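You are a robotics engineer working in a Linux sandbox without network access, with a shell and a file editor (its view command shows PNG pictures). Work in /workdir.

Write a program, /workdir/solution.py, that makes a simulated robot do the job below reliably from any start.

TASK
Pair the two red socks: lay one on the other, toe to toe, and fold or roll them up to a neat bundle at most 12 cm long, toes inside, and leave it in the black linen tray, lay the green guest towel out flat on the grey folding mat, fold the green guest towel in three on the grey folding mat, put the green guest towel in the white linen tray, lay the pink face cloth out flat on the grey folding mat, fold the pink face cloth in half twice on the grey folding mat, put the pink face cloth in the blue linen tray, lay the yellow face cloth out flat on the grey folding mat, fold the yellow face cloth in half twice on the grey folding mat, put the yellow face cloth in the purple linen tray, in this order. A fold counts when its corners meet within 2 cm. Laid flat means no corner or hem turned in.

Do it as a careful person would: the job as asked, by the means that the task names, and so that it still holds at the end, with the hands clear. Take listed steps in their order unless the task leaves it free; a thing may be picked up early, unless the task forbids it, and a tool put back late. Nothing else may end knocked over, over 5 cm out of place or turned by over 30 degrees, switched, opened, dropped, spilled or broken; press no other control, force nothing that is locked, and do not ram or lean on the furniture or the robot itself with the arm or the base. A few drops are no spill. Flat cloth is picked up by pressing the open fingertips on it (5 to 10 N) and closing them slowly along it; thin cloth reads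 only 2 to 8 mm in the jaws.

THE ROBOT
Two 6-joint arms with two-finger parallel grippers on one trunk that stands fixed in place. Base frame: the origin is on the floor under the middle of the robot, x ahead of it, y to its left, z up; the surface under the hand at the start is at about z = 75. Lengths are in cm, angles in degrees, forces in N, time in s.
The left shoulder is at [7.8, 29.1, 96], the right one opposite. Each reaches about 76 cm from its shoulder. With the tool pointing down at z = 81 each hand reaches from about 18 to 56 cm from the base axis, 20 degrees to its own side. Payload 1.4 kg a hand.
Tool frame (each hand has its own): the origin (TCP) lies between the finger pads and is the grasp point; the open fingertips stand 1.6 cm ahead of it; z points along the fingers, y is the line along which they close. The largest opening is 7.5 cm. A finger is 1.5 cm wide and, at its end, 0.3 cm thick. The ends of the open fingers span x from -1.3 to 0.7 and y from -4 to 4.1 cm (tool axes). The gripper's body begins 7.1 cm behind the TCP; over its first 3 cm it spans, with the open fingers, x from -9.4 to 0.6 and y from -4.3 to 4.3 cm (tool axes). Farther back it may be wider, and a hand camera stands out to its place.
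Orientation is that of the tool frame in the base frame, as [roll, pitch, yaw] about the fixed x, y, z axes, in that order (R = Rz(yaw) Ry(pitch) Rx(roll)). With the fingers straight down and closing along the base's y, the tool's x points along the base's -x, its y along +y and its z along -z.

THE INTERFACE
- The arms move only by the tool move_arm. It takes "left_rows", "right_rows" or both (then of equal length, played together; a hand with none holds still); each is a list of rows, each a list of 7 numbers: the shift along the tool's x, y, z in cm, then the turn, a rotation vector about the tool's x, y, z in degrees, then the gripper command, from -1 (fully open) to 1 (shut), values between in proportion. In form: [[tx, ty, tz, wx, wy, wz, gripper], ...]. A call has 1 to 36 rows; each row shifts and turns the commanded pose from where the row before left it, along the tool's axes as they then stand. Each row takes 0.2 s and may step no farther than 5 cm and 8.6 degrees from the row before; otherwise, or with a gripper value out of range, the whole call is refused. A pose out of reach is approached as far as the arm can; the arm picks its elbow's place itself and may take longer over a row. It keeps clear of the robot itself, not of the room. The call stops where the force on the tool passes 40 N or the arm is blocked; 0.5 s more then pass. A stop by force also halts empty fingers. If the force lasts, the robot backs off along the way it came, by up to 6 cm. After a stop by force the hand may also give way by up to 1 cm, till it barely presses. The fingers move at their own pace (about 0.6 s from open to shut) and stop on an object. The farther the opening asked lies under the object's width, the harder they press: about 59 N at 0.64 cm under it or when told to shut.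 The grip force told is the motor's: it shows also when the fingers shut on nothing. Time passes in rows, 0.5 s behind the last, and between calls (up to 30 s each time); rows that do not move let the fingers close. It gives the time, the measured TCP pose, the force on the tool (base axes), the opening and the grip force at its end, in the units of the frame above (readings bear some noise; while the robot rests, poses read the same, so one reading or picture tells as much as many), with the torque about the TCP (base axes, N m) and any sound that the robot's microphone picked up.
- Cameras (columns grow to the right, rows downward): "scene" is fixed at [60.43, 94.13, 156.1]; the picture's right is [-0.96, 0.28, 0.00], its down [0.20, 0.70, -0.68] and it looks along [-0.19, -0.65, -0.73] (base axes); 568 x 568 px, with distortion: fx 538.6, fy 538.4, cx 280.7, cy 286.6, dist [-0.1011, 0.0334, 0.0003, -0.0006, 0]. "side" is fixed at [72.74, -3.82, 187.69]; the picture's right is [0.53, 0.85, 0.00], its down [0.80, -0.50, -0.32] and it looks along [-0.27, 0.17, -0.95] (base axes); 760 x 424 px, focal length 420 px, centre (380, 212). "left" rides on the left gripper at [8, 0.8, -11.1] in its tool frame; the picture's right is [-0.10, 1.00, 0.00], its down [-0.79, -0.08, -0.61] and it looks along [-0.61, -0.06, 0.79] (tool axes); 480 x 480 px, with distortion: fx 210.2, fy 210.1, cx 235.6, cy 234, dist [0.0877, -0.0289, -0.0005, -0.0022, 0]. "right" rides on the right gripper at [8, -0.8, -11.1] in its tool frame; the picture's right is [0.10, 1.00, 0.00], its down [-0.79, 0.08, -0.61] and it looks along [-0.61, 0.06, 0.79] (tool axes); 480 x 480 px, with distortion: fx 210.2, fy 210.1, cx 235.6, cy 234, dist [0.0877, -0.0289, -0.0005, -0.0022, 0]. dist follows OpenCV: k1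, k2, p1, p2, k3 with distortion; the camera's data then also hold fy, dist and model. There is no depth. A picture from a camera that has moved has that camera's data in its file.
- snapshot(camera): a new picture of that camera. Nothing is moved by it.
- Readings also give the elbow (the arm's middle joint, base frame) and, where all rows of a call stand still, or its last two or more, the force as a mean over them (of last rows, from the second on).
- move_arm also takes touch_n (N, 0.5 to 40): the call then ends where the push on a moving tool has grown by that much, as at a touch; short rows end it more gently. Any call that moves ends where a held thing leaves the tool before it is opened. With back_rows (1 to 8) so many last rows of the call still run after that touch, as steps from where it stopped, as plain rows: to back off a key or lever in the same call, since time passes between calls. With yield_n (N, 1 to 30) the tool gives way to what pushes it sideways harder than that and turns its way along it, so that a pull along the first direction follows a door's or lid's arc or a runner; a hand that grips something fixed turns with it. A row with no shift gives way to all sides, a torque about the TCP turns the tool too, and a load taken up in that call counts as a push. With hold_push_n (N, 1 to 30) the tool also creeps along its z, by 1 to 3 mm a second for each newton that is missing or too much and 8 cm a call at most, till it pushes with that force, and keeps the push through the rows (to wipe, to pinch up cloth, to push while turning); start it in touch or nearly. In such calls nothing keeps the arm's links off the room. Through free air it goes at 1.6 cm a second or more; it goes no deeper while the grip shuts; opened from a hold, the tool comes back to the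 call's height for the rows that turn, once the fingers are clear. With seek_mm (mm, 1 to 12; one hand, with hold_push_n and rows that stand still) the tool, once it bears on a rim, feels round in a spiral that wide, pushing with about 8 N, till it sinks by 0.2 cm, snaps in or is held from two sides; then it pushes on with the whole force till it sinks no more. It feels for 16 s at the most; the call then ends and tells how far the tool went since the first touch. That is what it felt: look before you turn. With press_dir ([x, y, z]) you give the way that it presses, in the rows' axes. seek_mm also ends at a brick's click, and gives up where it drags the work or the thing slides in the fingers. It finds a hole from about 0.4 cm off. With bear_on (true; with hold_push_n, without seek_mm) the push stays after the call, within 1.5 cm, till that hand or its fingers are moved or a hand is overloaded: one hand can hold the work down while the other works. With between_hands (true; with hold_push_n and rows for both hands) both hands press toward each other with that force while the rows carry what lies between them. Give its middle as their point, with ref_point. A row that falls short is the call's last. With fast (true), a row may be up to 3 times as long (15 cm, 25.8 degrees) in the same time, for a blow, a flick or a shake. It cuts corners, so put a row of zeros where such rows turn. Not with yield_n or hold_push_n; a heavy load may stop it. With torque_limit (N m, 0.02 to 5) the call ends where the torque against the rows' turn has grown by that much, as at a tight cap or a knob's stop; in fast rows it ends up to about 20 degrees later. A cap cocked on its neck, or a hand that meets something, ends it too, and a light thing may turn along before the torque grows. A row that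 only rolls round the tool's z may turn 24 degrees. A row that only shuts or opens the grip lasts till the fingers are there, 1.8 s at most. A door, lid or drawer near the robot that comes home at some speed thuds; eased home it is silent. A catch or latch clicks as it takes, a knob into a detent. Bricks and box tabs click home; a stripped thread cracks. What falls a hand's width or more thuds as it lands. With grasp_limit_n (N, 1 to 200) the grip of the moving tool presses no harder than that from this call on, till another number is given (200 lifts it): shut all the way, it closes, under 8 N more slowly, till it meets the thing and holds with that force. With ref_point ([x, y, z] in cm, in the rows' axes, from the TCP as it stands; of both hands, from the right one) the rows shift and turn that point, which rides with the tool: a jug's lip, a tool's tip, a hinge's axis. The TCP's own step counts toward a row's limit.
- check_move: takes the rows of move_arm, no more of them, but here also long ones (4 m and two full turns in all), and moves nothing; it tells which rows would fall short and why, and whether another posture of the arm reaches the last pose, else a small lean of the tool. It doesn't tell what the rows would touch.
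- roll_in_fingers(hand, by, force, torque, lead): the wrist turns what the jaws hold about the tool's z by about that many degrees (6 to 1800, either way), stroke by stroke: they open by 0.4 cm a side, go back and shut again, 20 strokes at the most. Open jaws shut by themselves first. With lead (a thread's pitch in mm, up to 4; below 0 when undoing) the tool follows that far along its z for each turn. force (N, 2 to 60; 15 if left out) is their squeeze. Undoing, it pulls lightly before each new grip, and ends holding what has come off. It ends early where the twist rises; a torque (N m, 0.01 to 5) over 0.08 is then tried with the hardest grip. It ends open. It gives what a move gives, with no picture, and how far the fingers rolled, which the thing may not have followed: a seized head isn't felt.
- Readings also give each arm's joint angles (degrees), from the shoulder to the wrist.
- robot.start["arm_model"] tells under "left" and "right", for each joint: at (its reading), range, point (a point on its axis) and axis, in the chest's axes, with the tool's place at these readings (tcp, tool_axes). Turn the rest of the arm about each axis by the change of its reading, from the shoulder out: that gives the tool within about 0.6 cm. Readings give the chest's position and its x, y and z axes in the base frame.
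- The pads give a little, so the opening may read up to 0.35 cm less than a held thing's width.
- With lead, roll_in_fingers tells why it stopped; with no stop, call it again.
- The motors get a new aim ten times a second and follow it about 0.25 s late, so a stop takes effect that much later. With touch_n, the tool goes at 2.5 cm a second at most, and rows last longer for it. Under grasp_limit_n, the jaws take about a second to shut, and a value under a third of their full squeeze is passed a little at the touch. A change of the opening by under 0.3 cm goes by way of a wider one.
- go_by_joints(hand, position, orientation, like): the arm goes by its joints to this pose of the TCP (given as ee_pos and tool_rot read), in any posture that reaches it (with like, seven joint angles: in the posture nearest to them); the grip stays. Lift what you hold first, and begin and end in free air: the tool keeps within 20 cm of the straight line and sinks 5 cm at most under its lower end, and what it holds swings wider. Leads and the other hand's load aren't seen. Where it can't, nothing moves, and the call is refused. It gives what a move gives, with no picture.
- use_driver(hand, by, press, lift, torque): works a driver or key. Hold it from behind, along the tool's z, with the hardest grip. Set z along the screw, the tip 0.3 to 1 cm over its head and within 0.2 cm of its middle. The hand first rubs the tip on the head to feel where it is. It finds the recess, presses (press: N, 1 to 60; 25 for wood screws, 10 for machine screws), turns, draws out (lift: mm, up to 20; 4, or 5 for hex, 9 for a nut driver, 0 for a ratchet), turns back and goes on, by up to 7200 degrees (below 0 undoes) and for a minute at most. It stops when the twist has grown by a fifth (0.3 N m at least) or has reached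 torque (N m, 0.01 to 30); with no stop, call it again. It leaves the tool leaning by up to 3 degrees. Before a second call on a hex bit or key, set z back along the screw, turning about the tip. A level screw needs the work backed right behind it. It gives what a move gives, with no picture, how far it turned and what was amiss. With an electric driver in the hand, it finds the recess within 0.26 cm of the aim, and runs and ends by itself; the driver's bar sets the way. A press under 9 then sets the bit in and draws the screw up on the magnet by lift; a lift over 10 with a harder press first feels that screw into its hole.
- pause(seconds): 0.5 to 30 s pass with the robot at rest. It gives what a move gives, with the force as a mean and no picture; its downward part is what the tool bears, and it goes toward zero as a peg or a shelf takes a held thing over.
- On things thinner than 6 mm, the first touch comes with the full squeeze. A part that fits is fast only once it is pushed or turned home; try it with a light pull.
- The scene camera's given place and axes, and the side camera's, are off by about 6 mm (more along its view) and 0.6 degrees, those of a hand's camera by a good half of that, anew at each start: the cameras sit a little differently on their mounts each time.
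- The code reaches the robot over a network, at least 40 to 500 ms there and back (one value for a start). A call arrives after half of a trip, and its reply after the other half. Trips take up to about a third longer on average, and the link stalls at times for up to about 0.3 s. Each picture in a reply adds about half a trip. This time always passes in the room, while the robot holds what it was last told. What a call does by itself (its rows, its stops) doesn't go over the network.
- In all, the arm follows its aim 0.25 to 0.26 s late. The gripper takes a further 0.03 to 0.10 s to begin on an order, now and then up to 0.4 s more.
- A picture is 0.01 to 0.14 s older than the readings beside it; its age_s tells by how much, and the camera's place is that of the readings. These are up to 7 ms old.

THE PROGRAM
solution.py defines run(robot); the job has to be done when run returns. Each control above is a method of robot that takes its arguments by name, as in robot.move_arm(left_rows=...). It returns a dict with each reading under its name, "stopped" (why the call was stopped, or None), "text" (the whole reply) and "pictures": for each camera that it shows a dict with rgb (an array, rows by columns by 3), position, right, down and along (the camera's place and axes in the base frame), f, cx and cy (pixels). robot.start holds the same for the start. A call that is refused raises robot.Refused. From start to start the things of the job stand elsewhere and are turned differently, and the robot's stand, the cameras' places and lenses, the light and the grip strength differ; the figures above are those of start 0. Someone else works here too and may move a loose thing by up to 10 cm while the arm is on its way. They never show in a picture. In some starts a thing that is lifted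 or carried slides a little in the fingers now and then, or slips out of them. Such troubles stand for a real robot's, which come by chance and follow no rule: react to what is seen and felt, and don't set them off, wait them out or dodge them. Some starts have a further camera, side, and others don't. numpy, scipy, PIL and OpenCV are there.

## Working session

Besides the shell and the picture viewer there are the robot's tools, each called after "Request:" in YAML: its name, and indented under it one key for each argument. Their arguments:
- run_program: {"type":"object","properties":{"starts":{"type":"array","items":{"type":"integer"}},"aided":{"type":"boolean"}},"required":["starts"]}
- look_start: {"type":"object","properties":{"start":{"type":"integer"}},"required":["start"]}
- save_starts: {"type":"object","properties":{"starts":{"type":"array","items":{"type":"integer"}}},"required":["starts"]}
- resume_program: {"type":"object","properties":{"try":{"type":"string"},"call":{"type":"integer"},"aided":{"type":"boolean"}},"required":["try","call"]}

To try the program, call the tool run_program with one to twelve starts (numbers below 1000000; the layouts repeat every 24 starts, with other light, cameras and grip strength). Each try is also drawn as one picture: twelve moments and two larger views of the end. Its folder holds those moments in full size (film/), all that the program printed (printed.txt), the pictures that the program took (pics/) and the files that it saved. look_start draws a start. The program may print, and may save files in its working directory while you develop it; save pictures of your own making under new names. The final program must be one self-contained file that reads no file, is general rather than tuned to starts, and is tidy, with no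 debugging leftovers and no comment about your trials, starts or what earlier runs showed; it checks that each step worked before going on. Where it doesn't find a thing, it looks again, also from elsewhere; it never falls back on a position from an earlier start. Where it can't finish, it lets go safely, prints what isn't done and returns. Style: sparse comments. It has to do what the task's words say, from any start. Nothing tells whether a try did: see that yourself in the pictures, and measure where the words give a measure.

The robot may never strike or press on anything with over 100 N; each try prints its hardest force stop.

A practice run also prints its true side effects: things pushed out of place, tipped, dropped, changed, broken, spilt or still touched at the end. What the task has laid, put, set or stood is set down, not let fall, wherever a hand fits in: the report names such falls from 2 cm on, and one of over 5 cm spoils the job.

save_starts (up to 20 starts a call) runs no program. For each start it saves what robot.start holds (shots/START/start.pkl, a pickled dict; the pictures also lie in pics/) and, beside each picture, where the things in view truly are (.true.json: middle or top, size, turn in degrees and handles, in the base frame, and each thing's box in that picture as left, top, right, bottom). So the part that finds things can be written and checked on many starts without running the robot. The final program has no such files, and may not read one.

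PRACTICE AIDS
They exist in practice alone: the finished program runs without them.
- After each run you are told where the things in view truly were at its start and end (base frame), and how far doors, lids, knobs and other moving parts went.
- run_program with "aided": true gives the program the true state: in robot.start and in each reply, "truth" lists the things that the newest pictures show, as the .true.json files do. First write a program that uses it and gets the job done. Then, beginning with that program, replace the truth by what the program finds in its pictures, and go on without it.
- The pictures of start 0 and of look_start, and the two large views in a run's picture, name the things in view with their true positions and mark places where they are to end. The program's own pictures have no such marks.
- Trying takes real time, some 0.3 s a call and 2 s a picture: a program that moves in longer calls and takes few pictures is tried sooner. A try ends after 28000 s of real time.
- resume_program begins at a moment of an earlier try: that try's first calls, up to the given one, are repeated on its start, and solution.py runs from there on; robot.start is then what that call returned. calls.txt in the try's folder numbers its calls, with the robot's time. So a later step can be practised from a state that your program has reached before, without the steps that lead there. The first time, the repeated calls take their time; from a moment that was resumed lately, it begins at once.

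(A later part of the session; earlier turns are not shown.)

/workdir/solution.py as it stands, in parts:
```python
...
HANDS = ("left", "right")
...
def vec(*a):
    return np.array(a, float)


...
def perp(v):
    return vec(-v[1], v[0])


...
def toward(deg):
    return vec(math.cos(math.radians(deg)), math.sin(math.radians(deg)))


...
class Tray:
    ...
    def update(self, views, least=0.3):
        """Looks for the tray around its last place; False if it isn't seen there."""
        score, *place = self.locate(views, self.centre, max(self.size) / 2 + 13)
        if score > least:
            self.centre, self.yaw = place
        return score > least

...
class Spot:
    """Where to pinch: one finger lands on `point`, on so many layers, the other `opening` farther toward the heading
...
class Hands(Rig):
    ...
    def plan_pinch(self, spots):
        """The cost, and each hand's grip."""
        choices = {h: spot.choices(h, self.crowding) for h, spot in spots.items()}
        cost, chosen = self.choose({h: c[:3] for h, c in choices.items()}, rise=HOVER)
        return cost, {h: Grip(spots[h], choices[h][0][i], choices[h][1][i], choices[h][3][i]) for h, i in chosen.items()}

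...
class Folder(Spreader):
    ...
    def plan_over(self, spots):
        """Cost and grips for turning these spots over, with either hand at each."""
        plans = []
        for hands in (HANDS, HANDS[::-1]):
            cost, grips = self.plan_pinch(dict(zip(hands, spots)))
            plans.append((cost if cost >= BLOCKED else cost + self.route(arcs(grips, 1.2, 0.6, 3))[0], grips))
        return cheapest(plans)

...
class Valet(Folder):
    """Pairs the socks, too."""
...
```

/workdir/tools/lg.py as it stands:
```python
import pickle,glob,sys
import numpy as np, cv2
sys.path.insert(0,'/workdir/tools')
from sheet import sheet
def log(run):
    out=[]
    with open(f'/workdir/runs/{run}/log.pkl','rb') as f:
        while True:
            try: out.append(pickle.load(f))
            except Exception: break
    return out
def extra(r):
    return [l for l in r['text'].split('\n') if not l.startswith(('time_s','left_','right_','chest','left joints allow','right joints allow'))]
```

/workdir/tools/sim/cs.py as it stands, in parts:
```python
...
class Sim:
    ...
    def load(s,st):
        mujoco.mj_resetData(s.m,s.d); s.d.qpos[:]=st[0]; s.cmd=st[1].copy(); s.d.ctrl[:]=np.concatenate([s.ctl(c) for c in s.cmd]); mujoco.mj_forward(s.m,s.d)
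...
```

```bash
cd /workdir; cat src/b_view.py src/c_world.py src/j_job.py src/x_dev.py
```

```text
# ---------------------------------------------------------------- pictures

TABLE_Z, MAT_Z, RIM_Z = 75.0, 75.3, 78.0
MAT_SIZE = (34.0, 43.0)

# log(R/G), log(B/G) against the grey of the mat
TINTS = {"grey": (0.0, 0.0), "wood": (0.17, -0.30), "red": (0.85, -0.10), "green": (-0.36, -0.30),
         "pink": (0.43, 0.05), "yellow": (0.17, -0.76), "blue": (-0.28, 0.27), "purple": (0.21, 0.43)}
TINT_NAMES = list(TINTS)
TINT_TABLE = np.array(list(TINTS.values()), np.float32)
CLOTH_COLOURS = ("red", "green", "pink", "yellow")
# how well a log brightness, taken against the mat's, suits each kind of grey
GREYS = {"black": ((-0.45, -0.1), (1, -1)), "white": ((-1.0, -0.4, 0.0, 0.4), (-1, 0, 0.3, 1)),
         "grey": ((-0.7, -0.4, 0.25, 0.5), (-0.6, 1, 1, -0.6))}

# outlines of the two open fingers about their tips, in the left camera's picture
FINGER_OUTLINES = (((-23.6, 33.6), (-7.6, 10.8), (0, 0), (3.6, 4.8), (5, 17), (4.8, 40)),
                   ((-0.8, 37.6), (-2.8, 7.6), (0, 0), (7.2, 7.6), (17, 23.6), (33, 36)))
FINGERTIPS = np.array([[0.75, -3.92, 1.6], [0.75, 3.92, 1.6]])


def sample(img, uv, outside=0.0):
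    uv = np.asarray(uv, np.float32)
    flat = uv if uv.ndim == 3 else uv.reshape(1, -1, 2)
    out = cv2.remap(img, flat, None, cv2.INTER_LINEAR, borderValue=(outside,) * 4)
    return out.reshape(uv.shape[:-1] + img.shape[2:])


def nearest_tint(ch):
    d = ((ch[..., None, :2] - TINT_TABLE) ** 2).sum(-1)
    return d.argmin(-1), np.sqrt(d.min(-1))


class View:
    """A picture with its camera; R's columns are the picture's right, down and along."""

    def __init__(self, name, pic):
        self.name, self.rgb = name, np.ascontiguousarray(pic["rgb"])
        self.pos = np.array(pic["position"], float)
        u, _, vt = np.linalg.svd(np.array([pic["right"], pic["down"], pic["along"]], float).T)
        self.R = u @ vt
        self.K = np.array([[pic["f"], 0, pic["cx"]], [0, pic.get("fy", pic["f"]), pic["cy"]], [0, 0, 1]], float)
        self.dist = np.array(pic.get("dist", np.zeros(5)), float)
        a = np.log(cv2.GaussianBlur(self.rgb.astype(np.float32), (0, 0), 0.7) + 4)
        self.ch = np.dstack([a[..., 0] - a[..., 1], a[..., 2] - a[..., 1], a[..., 1]])
        self.free = np.ones(self.rgb.shape[:2], np.float32)

    def project(self, pts):
        c = (np.asarray(pts, float) - self.pos) @ self.R
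        depth = np.maximum(c[..., 2], 1e-3)
        x, y = c[..., 0] / depth, c[..., 1] / depth
        r2 = x * x + y * y
        k1, k2, p1, p2, k3 = self.dist
        f = 1 + r2 * (k1 + r2 * (k2 + r2 * k3))
        u = self.K[0, 0] * (x * f + 2 * p1 * x * y + p2 * (r2 + 2 * x * x)) + self.K[0, 2]
        v = self.K[1, 1] * (y * f + p1 * (r2 + 2 * y * y) + 2 * p2 * x * y) + self.K[1, 2]
        return np.where((r2 < 2.6)[..., None], np.stack([u, v], -1), -1e4)

    def ideal(self, uv):
        n = cv2.undistortPoints(np.asarray(uv, float).reshape(-1, 1, 2), self.K, self.dist).reshape(-1, 2)
        return np.c_[n, np.ones(len(n))]

    def on_plane(self, uv, z):
        d = self.ideal(uv) @ self.R.T
        return self.pos + d * ((z - self.pos[2]) / np.minimum(d[:, 2], -1e-3))[:, None]

    def balance(self, cast, places):
        """Takes colour cast and exposure out, judged by the mat and the wood around it; returns them."""
        uv = self.project(places)
        s = sample(self.ch, uv)[sample(self.free, uv) > 0.99]
        s = s[s[:, 2] > 3.5]
        for reach in (0.2, 0.12, 0.08):
            kind, off = nearest_tint(s - cast)
            good = (kind < 2) & (off < reach)
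            if good.sum() > 30:
                cast = np.median(s[good] - np.c_[TINT_TABLE[kind[good]], 0.15 * kind[good]], 0)
        self.ch -= cast
        return cast

    def fingertips(self, guesses):
        """Where the open fingers' tips stand in a hand's picture."""
        img, found = np.log(cv2.GaussianBlur(self.rgb.astype(np.float32), (0, 0), 0.7) + 8), []
        outlines = np.array(FINGER_OUTLINES, float)
        if self.name == "right":
            outlines = outlines[::-1, ::-1] * [-1, 1]
        shifts = np.mgrid[-14:14.1:0.5, -12:12.1:0.5].reshape(2, -1).T
        for guess, outline in zip(guesses, outlines):
            score = np.zeros(len(shifts))
            for a, b in zip(outline, outline[1:]):
                out = -perp(unit(b - a)) * 1.8
                pts = guess + shifts[:, None] + np.linspace(a, b, 6)[1:-1]
                step = np.linalg.norm(sample(img, pts + out) - sample(img, pts - out), axis=-1)
                score += np.minimum(step, 0.9).sum(1)
            found.append(guess + shifts[score.argmax()])
        return np.array(found)

    def mat_edges(self, corners, reach):
        """Rows (side, ideal ray) where grey turns to wood within `reach` pixels of the mat's outline."""
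        found, steps = [], np.arange(-reach - 6, reach + 7.0)
        for k in range(4):
            a, b = corners[k], corners[(k + 1) % 4]
            pts, along = np.linspace(a, b, 34)[2:-2], unit(b - a)
            uv = self.project(pts)
            t = self.project(pts + 0.1 * along) - uv
            n = np.c_[-t[:, 1], t[:, 0]] / (np.linalg.norm(t, axis=1)[:, None] + 1e-9)
            n *= np.sign(((self.project(pts - 0.1 * at(perp(along), 0)) - uv) * n).sum(1))[:, None]
            grid = uv[:, None] + steps[None, :, None] * n[:, None]
            s, free = sample(self.ch, grid), sample(self.free, grid) > 0.99
            w, off = (s[..., 0] * 0.17 - s[..., 1] * 0.3) / 0.119, np.abs(s[..., 0] * 0.3 + s[..., 1] * 0.17) / 0.345
            grey = free & (np.abs(w) < 0.4) & (off < 0.08) & (np.abs(s[..., 2] + 0.15) < 0.7)
            wood = free & (w > 0.55) & (w < 1.6) & (off < 0.1) & (s[..., 2] > -1.0)
            hit = (w[:, 6:-6] < 0.5) & (w[:, 7:-5] >= 0.5) & wood[:, 8:-4] & wood[:, 9:-3]
            for j in range(5):
                hit &= grey[:, j:j - 12]
            for i in np.flatnonzero(hit.any(1)):
                j = 6 + min(np.flatnonzero(hit[i]), key=lambda j: abs(steps[j + 6]))
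                found.append([k, *(uv[i] + n[i] * (steps[j] + (0.5 - w[i, j]) / (w[i, j + 1] - w[i, j])))])
        found = np.array(found).reshape(-1, 3)
        return np.c_[found[:, 0], self.ideal(found[:, 1:])] if len(found) else np.zeros((0, 4))
# ---------------------------------------------------------------- calibration

PLAIN_CAST = vec(0.0, 0.0, 4.4)


class World:
    """Running estimate of the mat's place and of how joints and cameras differ from their readings."""

    SLOT = {"left": 3, "right": 18, "scene": 33, "side": 39}

    def __init__(self):
        arm = [1, 1, 1, 3, 2.5, 2.5] + [0.8, 1.2, 0.8] + [0.3] * 3 + [0.35] * 3
        fixed = [0.6] * 3 + [0.5] * 3
        self.x = np.zeros(45)
        self.info = np.diag(1 / np.array([4, 4, 4] + arm * 2 + fixed * 2, float) ** 2)
        self.cast, self.fixed = {}, set()

    def mat(self, x=None, shrink=0.0):
        x = self.x if x is None else x
        return rectangle(x[:2], x[2], np.array(MAT_SIZE) - 2 * shrink)

    def bias(self, hand, q, x=None):
        x = (self.x if x is None else x)[self.SLOT[hand]:]
        j = np.radians(q).T
        a, b, c = j[1], j[1] + j[2] - math.radians(104), j[1] + j[2] + j[3] - math.pi / 2
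        load = [0.8 * np.sin(a) + 0.5 * np.cos(b) - 0.6, np.cos(b) + 0.3 * np.cos(c) - 0.9, np.cos(c)]
        d = np.zeros_like(q) + x[:6]
        d[..., 1:4] += x[6:9] * np.array(load).T
        return d

    def true_pose(self, hand, read, x=None):
        q = inverse(hand, *read)
        return forward(hand, q + self.bias(hand, q, x))[:2]

    def read_joints(self, hand, p, R):
        q = inverse(hand, p, R)
        return q - self.bias(hand, q - self.bias(hand, q))

    def camera(self, name, given, read, x):
        """True place and axes of a camera; x may end in six numbers for this picture's own error."""
        i = self.SLOT[name]
        if name not in HANDS:
            return given[0] + x[i:i + 3], rot(x[i + 3:i + 6]) @ given[1]
        p, R = self.true_pose(name, read, x)
        if len(x) > 45:
            p, R = p + x[45:48], rot(x[48:51]) @ R
        return (p + R @ (read[1].T @ (given[0] - read[0]) + x[i + 9:i + 12]),
                R @ rot(x[i + 12:i + 15]) @ read[1].T @ given[1])

    def place(self, view, read=None, tips=False, own=True):
        """Puts the picture's camera where it truly is, and learns from it."""
        name, given = view.name, (view.pos, view.R)
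        view.pos, view.R = self.camera(name, given, read, self.x)
        spread = (np.mgrid[-16:32:1.5, -30:30:1.5].reshape(2, -1).T @ rot([0, 0, self.x[2]])[:2, :2].T) + self.x[:2]
        first = name not in self.cast
        self.cast[name] = view.balance(self.cast.get(name, PLAIN_CAST), raised(spread, MAT_Z))
        if name in self.fixed:
            return view
        seen = None
        if tips:
            guess = (FINGERTIPS @ read[1].T + read[0] - given[0]) @ given[1] @ view.R.T + view.pos
            seen = view.ideal(view.fingertips(view.project(guess)))[:, :2]
        own_info = np.diag(1 / np.array([0.25] * 3 + [0.45] * 3) ** 2)
        prior, x0 = np.block([[self.info, np.zeros((45, 6))], [np.zeros((6, 45)), own_info]]), np.r_[self.x, np.zeros(6)]
        i = self.SLOT[name]
        used = [0, 1, 2] + (list(range(i, i + 15)) + list(range(45, 51)) if name in HANDS else list(range(i, i + 6)))
        f, x = view.K[0, 0], x0.copy()

        def misfit(x, edges):
            pos, R = self.camera(name, given, read, x)
            c = raised(self.mat(x), MAT_Z) - pos
            n = (np.cross(c, np.roll(c, -1, 0)) @ R)[edges[:, 0].astype(int)]
            r = f * (n * edges[:, 1:]).sum(1) / np.linalg.norm(n[:, :2], axis=1) / 1.5
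            if seen is None:
                return r
            mount = x[i + 9:i + 15]
            c = (FINGERTIPS - read[1].T @ (given[0] - read[0]) - mount[:3]) @ rot(mount[3:]) @ read[1].T @ given[1]
            return np.r_[r, f * (c[:, :2] / c[:, 2:] - seen).ravel() / 1.2]

        H = prior
        for reach, scales in ((38 if first else 14, (20, 6, 2)), (5, (1, 1))):
            edges = view.mat_edges(raised(self.mat(x), MAT_Z), reach)
            if len(edges) < 8:
                break
            for scale in scales:
                r = misfit(x, edges)
                J = np.zeros((len(r), 51))
                for k in used:
                    J[:, k] = (misfit(x + 1e-3 * np.eye(51)[k], edges) - r) / 1e-3
                w = 1 / (1 + (r / scale) ** 2)
                H = prior + J.T @ (J * w[:, None])
                x = x - np.linalg.solve(H, J.T @ (w * r) + prior @ (x - x0))
            view.pos, view.R = self.camera(name, given, read, x)
        view.edges = np.bincount(edges[:, 0].astype(int), minlength=4)
        self.x = x[:45]
        self.info = H[:45, :45] - H[:45, 45:] @ np.linalg.solve(H[45:, 45:], H[45:, :45])
        view.pos, view.R = self.camera(name, given, read, x if own else self.x)
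        if name not in HANDS and (view.edges > 6).sum() >= 3:
            self.fixed.add(name)
        return view

    def find_mat(self, views):
        """First guess at the mat: the grey rectangle that has wood around it."""
        for view in views:
            view.balance(PLAIN_CAST, raised(np.mgrid[20:70:2, -45:45:2].reshape(2, -1).T, MAT_Z))
        patch = Patch(views, "grey", vec(40, 0), 70, MAT_Z, 0.5)
        score, place, yaw = patch.fit_rectangle(MAT_SIZE, range(-20, 21, 2), 0.4)
        self.x[:3] = *place, yaw
        return score
# ---------------------------------------------------------------- the job

LINENS = (Linen("green", "guest towel", (39.3, 25.2), "white"), Linen("pink", "face cloth", (24.5, 24.5), "blue"),
          Linen("yellow", "face cloth", (24.5, 24.5), "purple"))


def run(robot):
    valet = Valet(robot)
    steps = [("pairing the red socks and leaving them in the black tray", valet.do_socks)]
    steps += [(f"folding the {linen.name} and putting it in the {linen.tray} tray", functools.partial(valet.do_linen, linen))
              for linen in LINENS]
    try:
        valet.get_bearings()
        while steps:
            steps[0][1]()
            steps.pop(0)
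    except (Failed, Upset, robot.Refused) as trouble:
        print(f"Stopped: {trouble}. Not done: {'; '.join(name for name, _ in steps)}.")
    valet.stand_down()
class Lab(Valet):
    """dev experiment: one linen over and over, a make-believe tray on the mat, nudges by the truth"""
    virtual=True
    def find_tray(self,colour):
        if colour=='black' or not self.virtual: return super().find_tray(colour)
        t=Tray(colour,TRAY_SIZES[colour]); t.virtual=True; r=self.robot.rng
        t.centre=self.on_mat(r.uniform(-2,1),float(np.clip(12-self.world.x[1],-8,5))); t.yaw=r.uniform(-12,12)+(r.uniform(-30,30) if colour!='white' else 0)
        return t
    def moved_tray(self,hand,tray):
        return 0.0 if hasattr(tray,'virtual') else super().moved_tray(hand,tray)
    def plan_pinch(self,spots):
        if getattr(self,'stowing',0) and 'right' in spots: return 99.0,super().plan_pinch(spots)[1]
        return super().plan_pinch(spots)
    def plan_stow(self,*a):
        self.stowing=1
        try: return super().plan_stow(*a)
        finally: self.stowing=0
    def fold(self,linen,outline,plan,act,layers,sizes,stage):
        outline,crease=super().fold(linen,outline,plan,act,layers,sizes,stage); tap=self.robot; r=tap.rng
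        if stage=='part': return outline,crease
        keep=dict(tap.V)
        if r.random()<P_IRON:
            tap.fresh(); q=outline.quad(); e,out=handle(q,crease); L=sides(q)[side_facing(q,crease)]
            tap.planned('iron',linen,outline,0,{},crease); push=tap.vary('ipush',8.0,20.0)
            for s in ((-0.25,0.25) if L>18 else (0,)):
                self.stroke(outline,e-out*0.9+perp(out)*L*s,perp(out)*0.01,layers[1],push,perp(out),6.0)
            outline=self.survey(linen.colour,outline.pts,outline.patch.z)[0]; tap.note('iron_'+stage,linen,outline,True,size=sizes[1])
        if r.random()<P_NUDGE:
            tap.fresh(); q=outline.quad(); C=tap.true(linen.name); mid=q.mean(0)
            open_=q[np.argsort(q@crease)[:2]]; best=None
            for c in open_:
                near=C[np.linalg.norm(C[:,:2]-c,axis=1)<5]
                if len(near)<(2 if stage!='third' else 1): continue
                top=near[near[:,2].argmax()][:2]; goal=c if stage=='third' else near[np.argsort(near[:,2])[:-1]][:,:2].mean(0)
                if best is None or norm(goal-top)>norm(best[1]-best[0]): best=top,goal
            if best is not None:
                top,goal=best; d=goal-top; d=unit(d)*np.clip(norm(d),1.0,2.5); inward=outward(q)[(outward(q)@(top-mid))>0]; inward=-inward.sum(0) if len(inward)==2 else unit(mid-top)*1.4
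                p=top+inward*tap.vary('in',1.8,3.2); tap.planned('nudge',linen,outline,0,{},d); tap.plan['at']=p; tap.plan['corner']=top
                self.stroke(outline,p,d*1.2,layers[1],tap.vary('npush',1.0,2.5,6.0))
                outline=self.survey(linen.colour,outline.pts,outline.patch.z)[0]; tap.note('nudge_'+stage,linen,outline,True,size=sizes[1])
        return outline,crease
    def cycle(self,linen,afresh):
        self.slack=0.5; tap=self.robot
        fold=self.fold_in_three if linen.size[0]>linen.size[1] else self.fold_in_four
        outline,size,layers,handles=fold(linen,self.lay_out(linen,afresh))
        self.virtual=time.time()-tap.t0<CAP-LAST
        self.stow(linen,outline,size,layers,handles)
        return not self.virtual
def run(robot):
    tap=Tap(robot,CAP); f=Lab(tap); tap.rig=f; tap.use_oracle=ORACLE; tap.P.update(FIXED)
    try:
        f.get_bearings()
        tap.say('trays',*[x for t in f.found_trays() for x in (t.colour,t.centre,tap.tray_error(t))])
        try: tap.say('JOB socks'); f.do_socks(); tap.say('DONE socks')
        except Exception: tap.say('FAILED',traceback.format_exc()[-600:]); f.stand_down()
        L=LINENS[tap.no%3]; bad=0
        for n in range(CYCLES):
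            try:
                tap.say('JOB',L.name)
                if f.cycle(L,n>0): break
                tap.say('DONE',L.name)
            except Upset as u: tap.say('UPSET',u); f.stand_down()
            except Exception:
                tap.say('FAILED',traceback.format_exc()[-600:]); f.stand_down(); bad+=1
                if bad>3: break
        f.stand_down(); tap.say('END')
    except (Exception,TimeUp): tap.say('ABORT',traceback.format_exc()[-300:])
CAP=4500; LAST=700; CYCLES=30; ORACLE=5.0; P_IRON=0.25; P_NUDGE=0.5; FIXED=dict(extra=0,sockslack=2.5)
```

```bash
cd /workdir; ls runs | sed 's/_start.*//' | uniq -c; cat tools/zoom.py | head -30; cat tools/pk.py | head -20
```

```text
      1 003
      6 004
     12 005
      2 006
     12 007
      2 008
     12 009
      1 010
      1 011
     12 012
      1 013
      1 014
"""zoom.py COLS SIZE HALF run:k ...: upright virtual camera aimed at the cloth, from every kept view"""
import sys; sys.path.insert(0,'/workdir/tools')
from vs import *
def aim(v,c,half,size,T=None):
    w=G['unit'](c-v.pos); r=G['unit'](np.cross(w,[0,0,1.0])) if abs(w[2])<0.97 else np.array([0,-1.0,0]); r=G['unit'](r-w*(r@w)); d=np.cross(w,r)
    g=np.indices((size,size)).transpose(1,2,0)*(2*half/(size-1))-half
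    im=cv2.remap(v.rgb,v.project(c+g[...,1:]*r+g[...,:1]*d).astype(np.float32),None,cv2.INTER_CUBIC)[:,:,::-1].copy()
    def px(p):
        e=p-v.pos; e=e*(np.linalg.norm(c-v.pos)/(e@w)); return tuple(np.round((np.array([e@r,e@d])+half)*(size-1)/(2*half)).astype(int).tolist())
    return (255*(im/255.)**0.75).astype(np.uint8),px
if __name__=='__main__':
    ims=[]; size=int(sys.argv[2])
    for a in sys.argv[4:]:
        run,ks=a.split(':'); pre,s=run.split('_')
        for k in ks.split(','):
            for f in glob.glob(f'/workdir/runs/{pre}_start{s}/v/{int(k):03d}_*'):
                d=lv(f); off=np.r_[d['mat'][:2]-np.array(d['T']['grey folding mat']['top'][:2]),0]; col=os.environ.get('COL') or ['green','pink','yellow'][int(s)%3]
                ts=[t for n,t in d['T'].items() if n.startswith(col) and 'own_corners' in t]; c=np.array(ts[0]['corners']).mean(0)+off; c[2]=76.3
                for vd in d['views'][:int(os.environ.get('NV',1))]:
                    im,px=aim(mkview(vd),c,float(sys.argv[3]),size)
                    if not os.environ.get('PLAIN'):
                        for t in ts:
                            for j,p in enumerate(t['own_corners']): cv2.circle(im,px(np.array(p)+off),3,[(255,0,0),(0,0,0),(255,255,255),(255,0,255)][j],1)
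                    cv2.putText(im,s+' '+os.path.basename(f)[:-4],(4,14),0,0.45,(0,255,255),1); ims.append(im)
    cv2.imwrite('/workdir/view/a.png',sheet(ims,int(sys.argv[1]))); print(len(ims))
"""pk.py COLS SIZE globs: hand-camera pictures cropped about the fingertips, upright"""
import sys; sys.path.insert(0,'/workdir/tools')
from vs import *
ims=[]; size=int(sys.argv[2]); H=int(os.environ.get('H',90))
for f in [f for p in sys.argv[3:] for f in sorted(glob.glob('/workdir/runs/'+p+'.pkl'))]:
    d=lv(f); v=d['views'][0]; im=v['rgb'][:,:,::-1]
    if v['name'] in('left','right'): im=im[max(0,250-H):250+H,236-H:236+H]
    im=(255*(cv2.resize(im,(size,size),interpolation=cv2.INTER_CUBIC)/255.)**0.75).astype(np.uint8)
    cv2.putText(im,f.split('/')[-3][:3]+' '+os.path.basename(f)[:-4]+' '+v['name'],(4,14),0,0.45,(0,255,255),1); ims.append(im)
cv2.imwrite('/workdir/view/a.png',sheet(ims,int(sys.argv[1]))); print(len(ims))
```

```bash
cd /workdir; cat tools/feas.py; cat tools/fake.py | head -50; cat src/i_socks.py
```

```text
import pickle,numpy as np,os,sys
G={}; exec(open('/workdir/solution.py').read(),G); globals().update(G)
class R:
    start=pickle.load(open('/workdir/shots/0/start.pkl','rb')); P={}
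    def vary(self,n,*o,**k): return self.P.get(n,o[0])
r=R(); f=Valet(r)
def d(p): return '%5.1f %s'%(p[0],''.join(h[0]+'%d'%round(math.degrees(math.acos(min(1,-g.axes[2,2])))) for h,g in p[1].items()))
for my in (-28,-18,-8,2,7,12,17):
    f.world.x[:3]=34,my,0; s=1 if my<=0 else -1; n=vec(0,s)
    q=rectangle(vec(35.5,my),0,(25.2,39.3)); line=[]
    for skew in (10,30):
        r.P['skew']=skew
        q2=rectangle(vec(35.5,my-s*6.45),0,(25.2,26.4)); q3=rectangle(vec(35.5,my+s*6.45),0,(25.2,26.4))
        by=f.berth(21,26)[1]; q4=rectangle(vec(35.5,by),0,(26.4,25.2))
        print(my,'skew',skew,'| f1 in',d(f.plan_fold(q,side_facing(q,n),.655)),'| f1 out',d(f.plan_fold(q,side_facing(q,-n),.655)),'| direct',d(f.plan_fold(q2,side_facing(q2,-n),1)),'| slid',d(f.plan_fold(q3,side_facing(q3,-n),1)),
          '| swing near',d(f.plan_swing(q2,side_facing(q2,n),False)),'far',d(f.plan_swing(q2,side_facing(q2,n),True)),'| far>near',d(f.plan_fold(q4,side_facing(q4,vec(1,0)),1)),'near>far',d(f.plan_fold(q4,side_facing(q4,vec(-1,0)),1)))
"""dry run of solution.py against a kinematic stand-in with paper-like cloth, to catch crashes"""
import sys,os,json,pickle,time,numpy as np,cv2
from scipy.spatial.transform import Rotation
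s=int(sys.argv[1]); G={}
os.system(f'rm -rf /tmp/dry_start{s}'); os.makedirs(f'/tmp/dry_start{s}',exist_ok=True); os.chdir(f'/tmp/dry_start{s}')
exec(open('/workdir/solution.py').read(),G)
H=G['HANDS']; unit=G['unit']; toward=G['toward']
def rgb(t,g=130): t=G['TINTS'][t] if isinstance(t,str) else t; return [min(255,(g+4)*np.exp(t[0])-4),g,min(255,(g+4)*np.exp(t[1])-4)]
def fill(poly):
    lo=poly.min(0)-1; m=np.zeros((400,400),np.uint8); cv2.fillPoly(m,[np.round((poly-lo)/0.15).astype(np.int32)],1)
    return np.argwhere(m)[:,::-1]*0.15+lo
class Fake:
    class Refused(Exception): pass
    def __init__(self):
        self.start=d=pickle.load(open(f'/workdir/shots/{s}/start.pkl','rb'))
        self.T=T=json.load(open(f'/workdir/shots/{s}/pics/000_scene.true.json'))['things']
        self.P={h:(np.array(d[h+'_ee_pos']),Rotation.from_euler('xyz',d[h+'_tool_rot'],degrees=True).as_matrix()) for h in H}; self.t=0; self.d=dict(d)
        self.C=[]; self.hold={}; self.rays={}
        for t in T:
            if 'own_corners' not in t: continue
            oc=np.array(t['own_corners'])[:,:2]; c=np.array(t['corners'])[:,:2]
            if 'sock' in t['name']:
                n=np.array(t['neck'][:2]); toe=oc[0]; f=unit(oc[1]-oc[0]); w=np.array([f[1],-f[0]])
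                poly=np.array([toe+w*2,toe+f*3+w*4,oc[1],oc[2],oc[3],n,toe+f*2-w*1.5])
            else: poly=cv2.convexHull(oc.astype(np.float32))[:,0].astype(float)
            self.C.append(dict(t=t,pts=np.r_[oc,fill(poly)],col=t['name'].split()[0]))
        self.mat=[t for t in T if 'mat' in t['name']][0]
        for n in d['pictures']: d['pictures'][n]=self.render(n)
        d['truth']=self.truth()
    def truth(self):
        for c in self.C: c['t']['own_corners']=np.c_[c['pts'][:4],[75.6]*4].tolist()
        return json.loads(json.dumps(self.T))
    def tip(self,h): p,R=self.P[h]; return (p+1.6*R[:,2])
    def move_arm(self,**kw):
        r=dict(self.d); r['text']='time_s'; r['pictures']={}; r['stopped']=None; rel={}
        for h in H:
            for row in kw.get(h+'_rows',[]):
                p,R=self.P[h]; k=3 if kw.get('fast') else 1
                assert np.linalg.norm(row[:3])<=5*k and np.linalg.norm(row[3:6])<=8.6*k and -1<=row[6]<=1
                p=p+R@row[:3]; R=R@G['rot'](row[3:6]); self.P[h]=p,R; tp=self.tip(h)
                if row[6]>0.9 and h not in self.hold and tp[2]<77:
                    d=[np.linalg.norm(c['pts']-tp[:2],axis=1).min() for c in self.C]; ks=[k for k in range(len(d)) if d[k]<1.5]
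                    if ks: self.hold[h]=(ks,tp,G['heading'](R[:2,1]))
                if row[6]<0.9 and h in self.hold: rel[h]=self.hold.pop(h)+(tp,G['heading'](R[:2,1]))
                r[h+'_finger_gap']=max(0.3*(h in self.hold),(1-row[6])*3.75)
                q=G['inverse'](h,p,R); sl=np.minimum(q-G['LIMITS'][:,0],G['LIMITS'][:,1]-q).min()
                if sl<-4: print('slack',h,sl.round(),p.round(0),self.t)
            p,R=self.P[h]; r[h+'_ee_pos']=p; r[h+'_tool_rot']=Rotation.from_matrix(R).as_euler('xyz',degrees=True)
        if rel: self.release(list(rel.values()))
        self.t+=0.8+0.2*max(len(v) for k,v in kw.items() if k.endswith('_rows') and isinstance(v,list)); r['time_s']=self.t; self.d=r; r['truth']=self.truth()
# ---------------------------------------------------------------- socks

SOCK_AREA, SOCK_LENGTH = 182.0, 31.0
SOCK_BITE = 2.0


def flat_sock(outline, most):
    """The piece as a sock, if it is as long as one and covers at most `most` times as much."""
    if not 0.75 < outline.area / SOCK_AREA < most or outline.length() < 0.8 * SOCK_LENGTH:
        return None
    sock = Sock(outline)
    return sock if abs(sock.length - SOCK_LENGTH) < 2.5 else None


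class Valet(Folder):
    """Pairs the socks, too."""

    def end_spot(self, end, way, bite, lip, layers=1, dip=4.0, **more):
        bite += 0.6 * self.misses(end)
        return Spot(end - bite * way, heading(way), 25, bite + lip, layers, dip, **more), bite

    def plan_stack(self, top, low):
        """Cost and grips for laying one sock on the other by toe and cuff."""
        spots = []
        for end, way, goal, goal_way, bite, past in ((top.cuff, top.leg, low.cuff, low.leg, SOCK_BITE, 0.9),
                                                     (top.toe, top.foot, low.toe, low.foot, SOCK_BITE + 0.4, 1.5)):
            spot, bite = self.end_spot(end, way, bite, 1.2, turn=wrap(heading(goal_way) - heading(way)))
            spot.ends = goal - (bite - past) * goal_way
            spots.append(spot)
        plans = []
        for hands in (HANDS, HANDS[::-1]):
            cost, grips = self.plan_pinch(dict(zip(hands, spots)))
            cost += self.route({h: [(at(g.ends, MAT_Z + 1.2), g.turned(1))] for h, g in grips.items()})[0]
            plans.append((cost + abs(spots[0].turn) / 20, grips, top, low))
        return cheapest(plans)

    def stack(self, socks):
        """Lifts one sock by its ends and trails it onto the other, heel first. False if that can't be done."""
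        cost, grips, top, low = min((self.plan_stack(*pair) for pair in (socks, socks[::-1])),
                                    key=lambda plan: plan[0] + norm(plan[3].bend - self.on_mat(-6, 0)) / 3)
        self.robot.say("stack", cost, top.bend, low.bend)  #DEV
        if cost >= BLOCKED:
            return False
        if self.pinch(top.outline, grips):
            heel = at(low.bend - sum(g.ends for g in grips.values()) / 2, 0)
            sag, heel, paths = norm(heel), unit(heel), {}
            for h, g in grips.items():
                end = at(g.ends, MAT_Z + 1.2)
                stops = [g.tip, g.tip + heel * 2 + UP * (sag + 5), end + heel * (sag + 3) + UP * (sag + 4), end + heel * 1.5 + UP * 0.8]
                paths[h] = [(p, g.turned(min(1, k / 5))) for k, p in enumerate(
                    [p for a, b in zip(stops, stops[1:]) for p in np.linspace(a, b, 4)[1:]] + [end])]
            self.carry(paths, 3.0)
            self.let_go(grips)
        return True

    def straighten(self, outline, lane):
        """Takes a sock, or a tangle of both, by one end and lays it across the mat, toe to the right."""
        P, plans = outline.pts, []
        for p in (P[i] for i in np.unravel_index(spatial.distance.cdist(P, P).argmax(), (len(P),) * 2)):
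            way = unit(p - outline.cells[np.linalg.norm(outline.cells - p, axis=1) < 6].mean(0))
            spot = self.end_spot(p, way, 3.0, 1.0)[0]
            plans += [self.plan_pinch({h: spot}) for h in HANDS if self.misses(p) < 2]
        cost, grips = cheapest(plans + [(BLOCKED, None)])
        grips = grips if cost < BLOCKED else self.any_hold(outline)
        if self.pinch(outline, grips):
            self.drape(grips, SOCK_LENGTH, (lane,), (90, 270))

    def fold_socks(self, outline, plan, height):
        """One fold of the pair; the outline after it."""
        for _ in range(3):
            cost, grips = self.plan_over([plan(outline)])
            done = cost < BLOCKED and self.turn_over(outline, grips, height, 0.75)
            before, outline = outline, self.survey("red", outline.pts, CLOTH_Z + 0.8)[0]
            self.robot.socks("fold", outline)  #DEV
            if done and outline.length() < 0.75 * before.length():
                return outline
            if abs(outline.length() - before.length()) > 2.5:
                break
        raise Upset("the socks won't fold")

    def bundle(self, pair):
        """Folds the feet onto the legs, then the heels over the toes. Returns the outline."""
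        def feet(outline):
            sock = Sock(outline)
            spot, bite = self.end_spot(sock.toe, sock.foot, 3.0, 1.2, 2, self.robot.vary("toedip", 7.0, 13.0))
            inner = perp(sock.leg) * np.sign(cross(sock.leg, sock.foot))
            spot.ends = sock.bend + sock.leg * (norm(sock.toe - sock.bend) - bite - self.robot.vary("short", 3.8, 4.8)) + self.robot.vary("inner", 1.0, 1.8) * inner
            spot.turn = wrap(heading(sock.leg) - heading(-sock.foot))
            return spot

        def heels(outline):
            rel = outline.cells - outline.centre
            along = (rel @ pair.leg)[np.abs(cross(pair.leg, rel)) < 1]
            spot, _ = self.end_spot(outline.centre + pair.leg * along.min(), -pair.leg, 3.0, 1.6, 4, self.robot.vary("heeldip", 12.0, 18.0))
            spot.ends = outline.centre + pair.leg * (along.max() - self.robot.vary("cover", -0.5, -1.5, 0.8))
            return spot

        outline = self.fold_socks(self.fold_socks(pair.outline, feet, 1.5), heels, 2.6)
        if outline.length() > 11.8 + self.slack:
            raise Upset("the bundle is too long")
        return outline

    def stow_bundle(self, outline, along):
        """Grips the bundle across its whole width, so that it stays shut, and sets it down in the black tray."""
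        tray = self.find_tray("black")
        for _ in range(3):
            spot = Spot(outline.centre - perp(along) * 3.75, heading(perp(along)), 15, 7.5, 1.3, 0.0)
            cost, grips = cheapest([(cost + max(0.0, norm(tray.centre - arm_base(h)) - 55), grips)
                                    for h in HANDS for cost, grips in [self.plan_pinch({h: spot})]])
            if self.pinch(outline, grips, hover=6):
                break
            outline = self.survey("red", outline.pts, CLOTH_Z + 1.0)[0]
            if outline.length() > 11.8 + self.slack:
                raise Upset("the bundle has come open")
        else:
            raise Upset("can't get hold of the bundle")
        (h, grip), = grips.items()
        way = unit(tray.centre - arm_base(h))
        short = way * np.clip(norm(tray.centre - arm_base(h)) - 64, 0, 2.5)
        over = spaced([grip.tip, grip.tip + UP * 12, at(tray.centre - short, MAT_Z + 14)])
        turn = wrap(heading(way) - grip.yaw)
        self.carry({h: [(p, tool_frame(grip.yaw + turn * t)) for p, t in zip(over, np.linspace(0, 1, len(over)))]})
        self.moved_tray(h, tray)
        self.carry({h: [(at(tray.centre - short, MAT_Z + z), tool_frame(heading(way))) for z in (14, 8, 2)]})
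        self.robot.say("in", self.tip(h), self.force(h), self.gap(h))  #DEV
        self.let_go(grips, 5.0, {h: -way * 2}, 7.0)
        outline = self.survey("red", tray.corners(), CLOTH_Z + 1.2)[0]
        self.robot.socks("stowed", outline)  #DEV
        if outline.length() > 14.5 + self.slack or tray.beyond(outline.pts).max() > 1.5 + self.slack:
            raise Upset("the bundle isn't neatly in its tray")

    def do_socks(self):
        around, self.slack, afresh = self.world.mat(shrink=2), self.robot.vary("sockslack", 0.0), False
        for _ in range(16):
            pieces = self.survey("red", around)[:2]
            self.robot.socks("look", pieces[0])  #DEV
            socks = [None if afresh else flat_sock(piece, 1.2 if len(pieces) == 2 else 1.45) for piece in pieces]
            around, afresh = np.concatenate([self.world.mat(shrink=2)] + [piece.pts for piece in pieces]), False
            try:
                if len(pieces) == 1 and socks[0]:
                    return self.stow_bundle(self.bundle(socks[0]), socks[0].leg)
                if not (len(pieces) == 2 and all(socks) and self.stack(socks)):
                    k = socks.index(None) if None in socks else int(np.argmax([piece.centre[0] for piece in pieces]))
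                    rest = pieces[k - 1].centre - self.on_mat(0, 0)
                    self.straighten(pieces[k], -3 if len(pieces) == 1 else -7 if rest[0] > 0 else 9)
                elif not self.missed:
                    around = min(pieces, key=lambda piece: norm(piece.centre - self.tip("left")[:2] / 2 - self.tip("right")[:2] / 2)).pts
            except Upset as upset:
                self.robot.say("UPSET", upset)  #DEV
                self.stand_down()
                self.slack, afresh, around = self.slack + 0.3, True, None
        raise Failed("the red socks won't make a neat bundle")
```

```bash
cd /workdir; export OMP_NUM_THREADS=1; cat > tools/feas2.py <<'E'
import pickle,numpy as np,os,sys,time
G={}; exec(open('/workdir/solution.py').read(),G); globals().update(G)
class R:
    start=pickle.load(open('/workdir/shots/0/start.pkl','rb')); P={}
    def vary(self,n,*o,**k): return self.P.get(n,o[0])
r=R(); f=Valet(r); f.world.x[:3]=34,0,0
def plan(mid,ang,skew,inset,travel,give=8):
    out=toward(ang); spots=[]
    for s in (1,-1):
        edge=mid+s*perp(out)*(12.6-inset); sp=Spot(edge-2.7*out,ang+s*skew,give,3.7,1,4.0,over=True,turn=-2*s*skew); sp.ends=edge-out*travel; spots.append(sp)
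    st=min(f.plan_pinch(dict(zip(hs,spots)))[0] for hs in (HANDS,HANDS[::-1]))
    return st,f.plan_over(spots)[0]
for ang,skew,inset in ((90,0,2.7),(90,15,2.7),(90,30,2.7),(75,0,2.7),(105,0,2.7),(60,0,2.7)):
    print('out',ang,'skew',skew)
    for x in (34,38):
        print('  x',x,' '.join('%d:%4.1f/%4.1f'%(y,*plan(vec(x,y),ang,skew,inset,23.2)) for y in (-8,2,12,21,27,32,37)),flush=True)
E
time python3 tools/feas2.py
```

```text
out 90 skew 0
  x 34 -8:12.6/12.6 2:12.8/12.8 12:12.7/12.7 21:33.2/33.2 27:65.0/65.0 32:99.8/99.8 37:120.8/120.8
  x 38 -8: 2.5/ 4.0 2:12.2/12.2 12:12.8/12.8 21:32.7/32.7 27:66.0/66.0 32:102.7/102.7 37:122.9/122.9
out 90 skew 15
  x 34 -8: 1.6/ 4.4 2: 2.3/ 3.0 12:12.7/12.7 21:32.9/32.9 27:53.3/53.3 32:73.6/73.6 37:107.1/107.1
  x 38 -8: 1.6/ 3.2 2: 1.9/ 2.9 12:12.5/12.5 21:23.1/23.1 27:45.9/45.9 32:76.1/76.1 37:110.5/110.5
out 90 skew 30
  x 34 -8: 0.6/ 2.7 2: 0.9/ 1.8 12:12.6/12.6 21:25.4/25.4 27:51.3/51.3 32:58.6/58.6 37:84.2/84.2
  x 38 -8: 0.6/ 2.2 2: 1.4/ 2.4 12: 2.1/ 3.0 21:20.8/20.8 27:28.1/28.1 32:51.1/51.1 37:87.5/87.5
out 75 skew 0
  x 34 -8: 1.7/ 3.8 2:12.7/12.7 12:13.4/13.4 21:66.0/66.0 27:96.2/96.2 32:123.0/123.0 37:156.8/156.8
  x 38 -8: 1.0/ 2.8 2: 2.4/ 3.6 12:13.4/13.4 21:70.8/70.8 27:102.5/102.5 32:133.5/133.5 37:166.6/166.6
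out 105 skew 0
  x 34 -8:13.1/13.1 2:12.1/12.1 12: 2.3/ 3.1 21:24.2/24.2 27:47.1/47.1 32:59.5/59.5 37:90.2/90.2
  x 38 -8:12.5/12.5 2: 1.2/ 2.9 12: 1.0/ 2.0 21:15.4/15.4 27:28.7/28.7 32:57.4/57.4 37:93.2/93.2
out 60 skew 0
  x 34 -8: 1.2/15.5 2: 1.4/14.8 12:13.5/13.5 21:73.0/73.0 27:99.3/99.3 32:126.3/126.3 37:156.9/156.9
  x 38 -8: 0.3/15.3 2: 0.5/14.3 12: 2.4/15.1 21:73.9/73.9 27:110.8/110.8 32:139.8/139.8 37:170.5/170.5
real	0m6.737s
user	0m5.765s
sys	0m0.910s
```

```bash
cd /workdir; ls runs/014*; head -3 runs/014*/calls.txt | cut -c1-200; tail -3 runs/014*/calls.txt | cut -c1-200; cat runs/013*/say.txt | cut -c1-330; cat tools/state.py; ls states
```

```text
calls.txt
film
film.png
log.pkl
pics
printed.txt
say.txt
solution.py
v
1 4.0 s move_arm
2 4.1 s snapshot
3 11.4 s move_arm
73 158.5 s snapshot
74 162.1 s move_arm
75 164.1 s move_arm
[#4 157/9] SEE flat [[45.8,-24.7,75.6],[22.1,-22.3,75.6],[23.7,1.2,76.9],[47.4,-0.0,75.6]] [23.4,24.4,24.2,24.2] 76.9
[#4 157/9] cost 1.01 right [43.4,-21.8] [24.9,-19.3] 85.52 left [44.9,-3.0] [26.4,-1.4] -94.48
[#6 162/19] close right [0.0,-0.5] 0.0 yaw/lean 85.52 4.0
[#7 162/20] close left [0.3,-0.1] 0.0 yaw/lean -94.48 21.36
[#8 166/31] down [45.0,-22.4,75.6] [-1.0,0.6,2.8] [46.7,-3.5,75.8] [-0.4,-0.5,3.1]
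[#9 170/55] shut [43.6,-22.4,75.7] [0.6,0.7,5.8] 0.54 13.6 [45.2,-3.5,75.9] [-0.8,1.1,5.3] 0.6 10.8
[#11 170/58] PEEK shut [[45.0,-24.0,75.8],[22.7,-22.7,75.6],[24.3,1.3,76.8],[46.4,-0.9,76.0]] left [45.3,-3.5,75.8] 0.6 [-0.8,1.1,5.3] right [43.6,-22.4,75.7] 0.54 [0.6,0.7,5.8]
[#14 173/75] PEEK near [[26.5,-22.2,77.9],[22.7,-22.7,75.6],[24.3,1.3,76.8],[28.2,0.7,78.4]] left [27.2,-1.5,78.2] 0.55 [1.0,-0.4,0.3] right [25.3,-20.0,78.5] 0.53 [1.2,-0.3,0.6]
[#17 175/86] PEEK end [[26.1,-22.0,76.6],[22.5,-22.8,75.6],[24.3,1.3,76.7],[27.7,1.1,76.7]] left [26.8,-1.4,76.5] 0.55 [0.1,-0.2,3.4] right [24.9,-19.8,76.8] 0.54 [-0.9,-0.9,1.0]
[#20 177/99] PEEK open [[23.9,-21.8,78.7],[23.0,-22.8,75.6],[25.0,1.6,75.9],[25.2,1.8,77.4]] left [26.7,-1.4,76.4] 3.55 [-0.0,-0.6,1.0] right [24.7,-19.8,76.8] 3.51 [0.2,0.1,0.0]
[#23 184/119] SEE half [[22.2,-22.2,76.9],[22.9,-22.7,75.6],[25.0,1.6,76.2],[24.9,2.0,77.4]] [24.6,12.1,24.6,11.3] 77.5
"""state.py RUN CALL: the calibration as it stood at that call, by replaying the pictures"""
import sys,glob,pickle,json,numpy as np,cv2,os
sys.path.insert(0,'/workdir/tools')
from lg import log
G={}
exec(''.join(open(f'/workdir/src/{n}.py').read()+'\n' for n in 'a_base b_view c_world d_rig e_see f_hands'.split()),G)
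def picture(f):
    d=json.load(open(f[:-4]+'.json')); d['rgb']=cv2.imread(f)[:,:,::-1]; return d
class Stub:
    def __init__(s,run):
        s.start=pickle.load(open('/workdir/shots/%d/start.pkl'%(int(run.split('start')[1])%24),'rb'))
        s.start['pictures']={c:picture(f'/workdir/runs/{run}/pics/000_{c}.png') for c in ('scene','left','right')}
def state(run,call):
    rig=G['Hands'](Stub(run)); rig.get_bearings()
    fs=iter(sorted([f for f in glob.glob(f'/workdir/runs/{run}/pics/*.png') if not os.path.basename(f).startswith('000')],key=lambda f:int(os.path.basename(f).split('_')[0]))); n={'left':0,'right':0}
    for name,kw,r,t in log(run)[:call]:
        if name!='snapshot': rig.now=r; continue
        f=next(fs); c=kw['camera']; assert c in f; tips=c!='scene' and rig.gap(c)>7.3 and rig.reading(c)[0][2]>94 and n[c]<2
        if tips: n[c]+=1
        rig.view_of(c,picture(f),tips=tips)
    w=rig.world
    return dict(x=w.x.tolist(),info=w.info.astype(np.float32).tobytes(),cast={k:v.tolist() for k,v in w.cast.items()},fixed=w.fixed,trays={c:(None if t.centre is None else t.centre.tolist(),float(t.yaw)) for c,t in rig.trays.items()})
if __name__=='__main__':
    for a in sys.argv[1:]:
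        run,call=a.split(':'); pre,no=run.split('_'); s=state(f'{pre}_start{no}',int(call)); pickle.dump(s,open(f'/workdir/states/{no}.pkl','wb')); print(a,np.round(s['x'][:9],2),np.round(s['x'][18:24],2),s['trays'])
74.pkl
76.pkl
77.pkl
84.pkl
```

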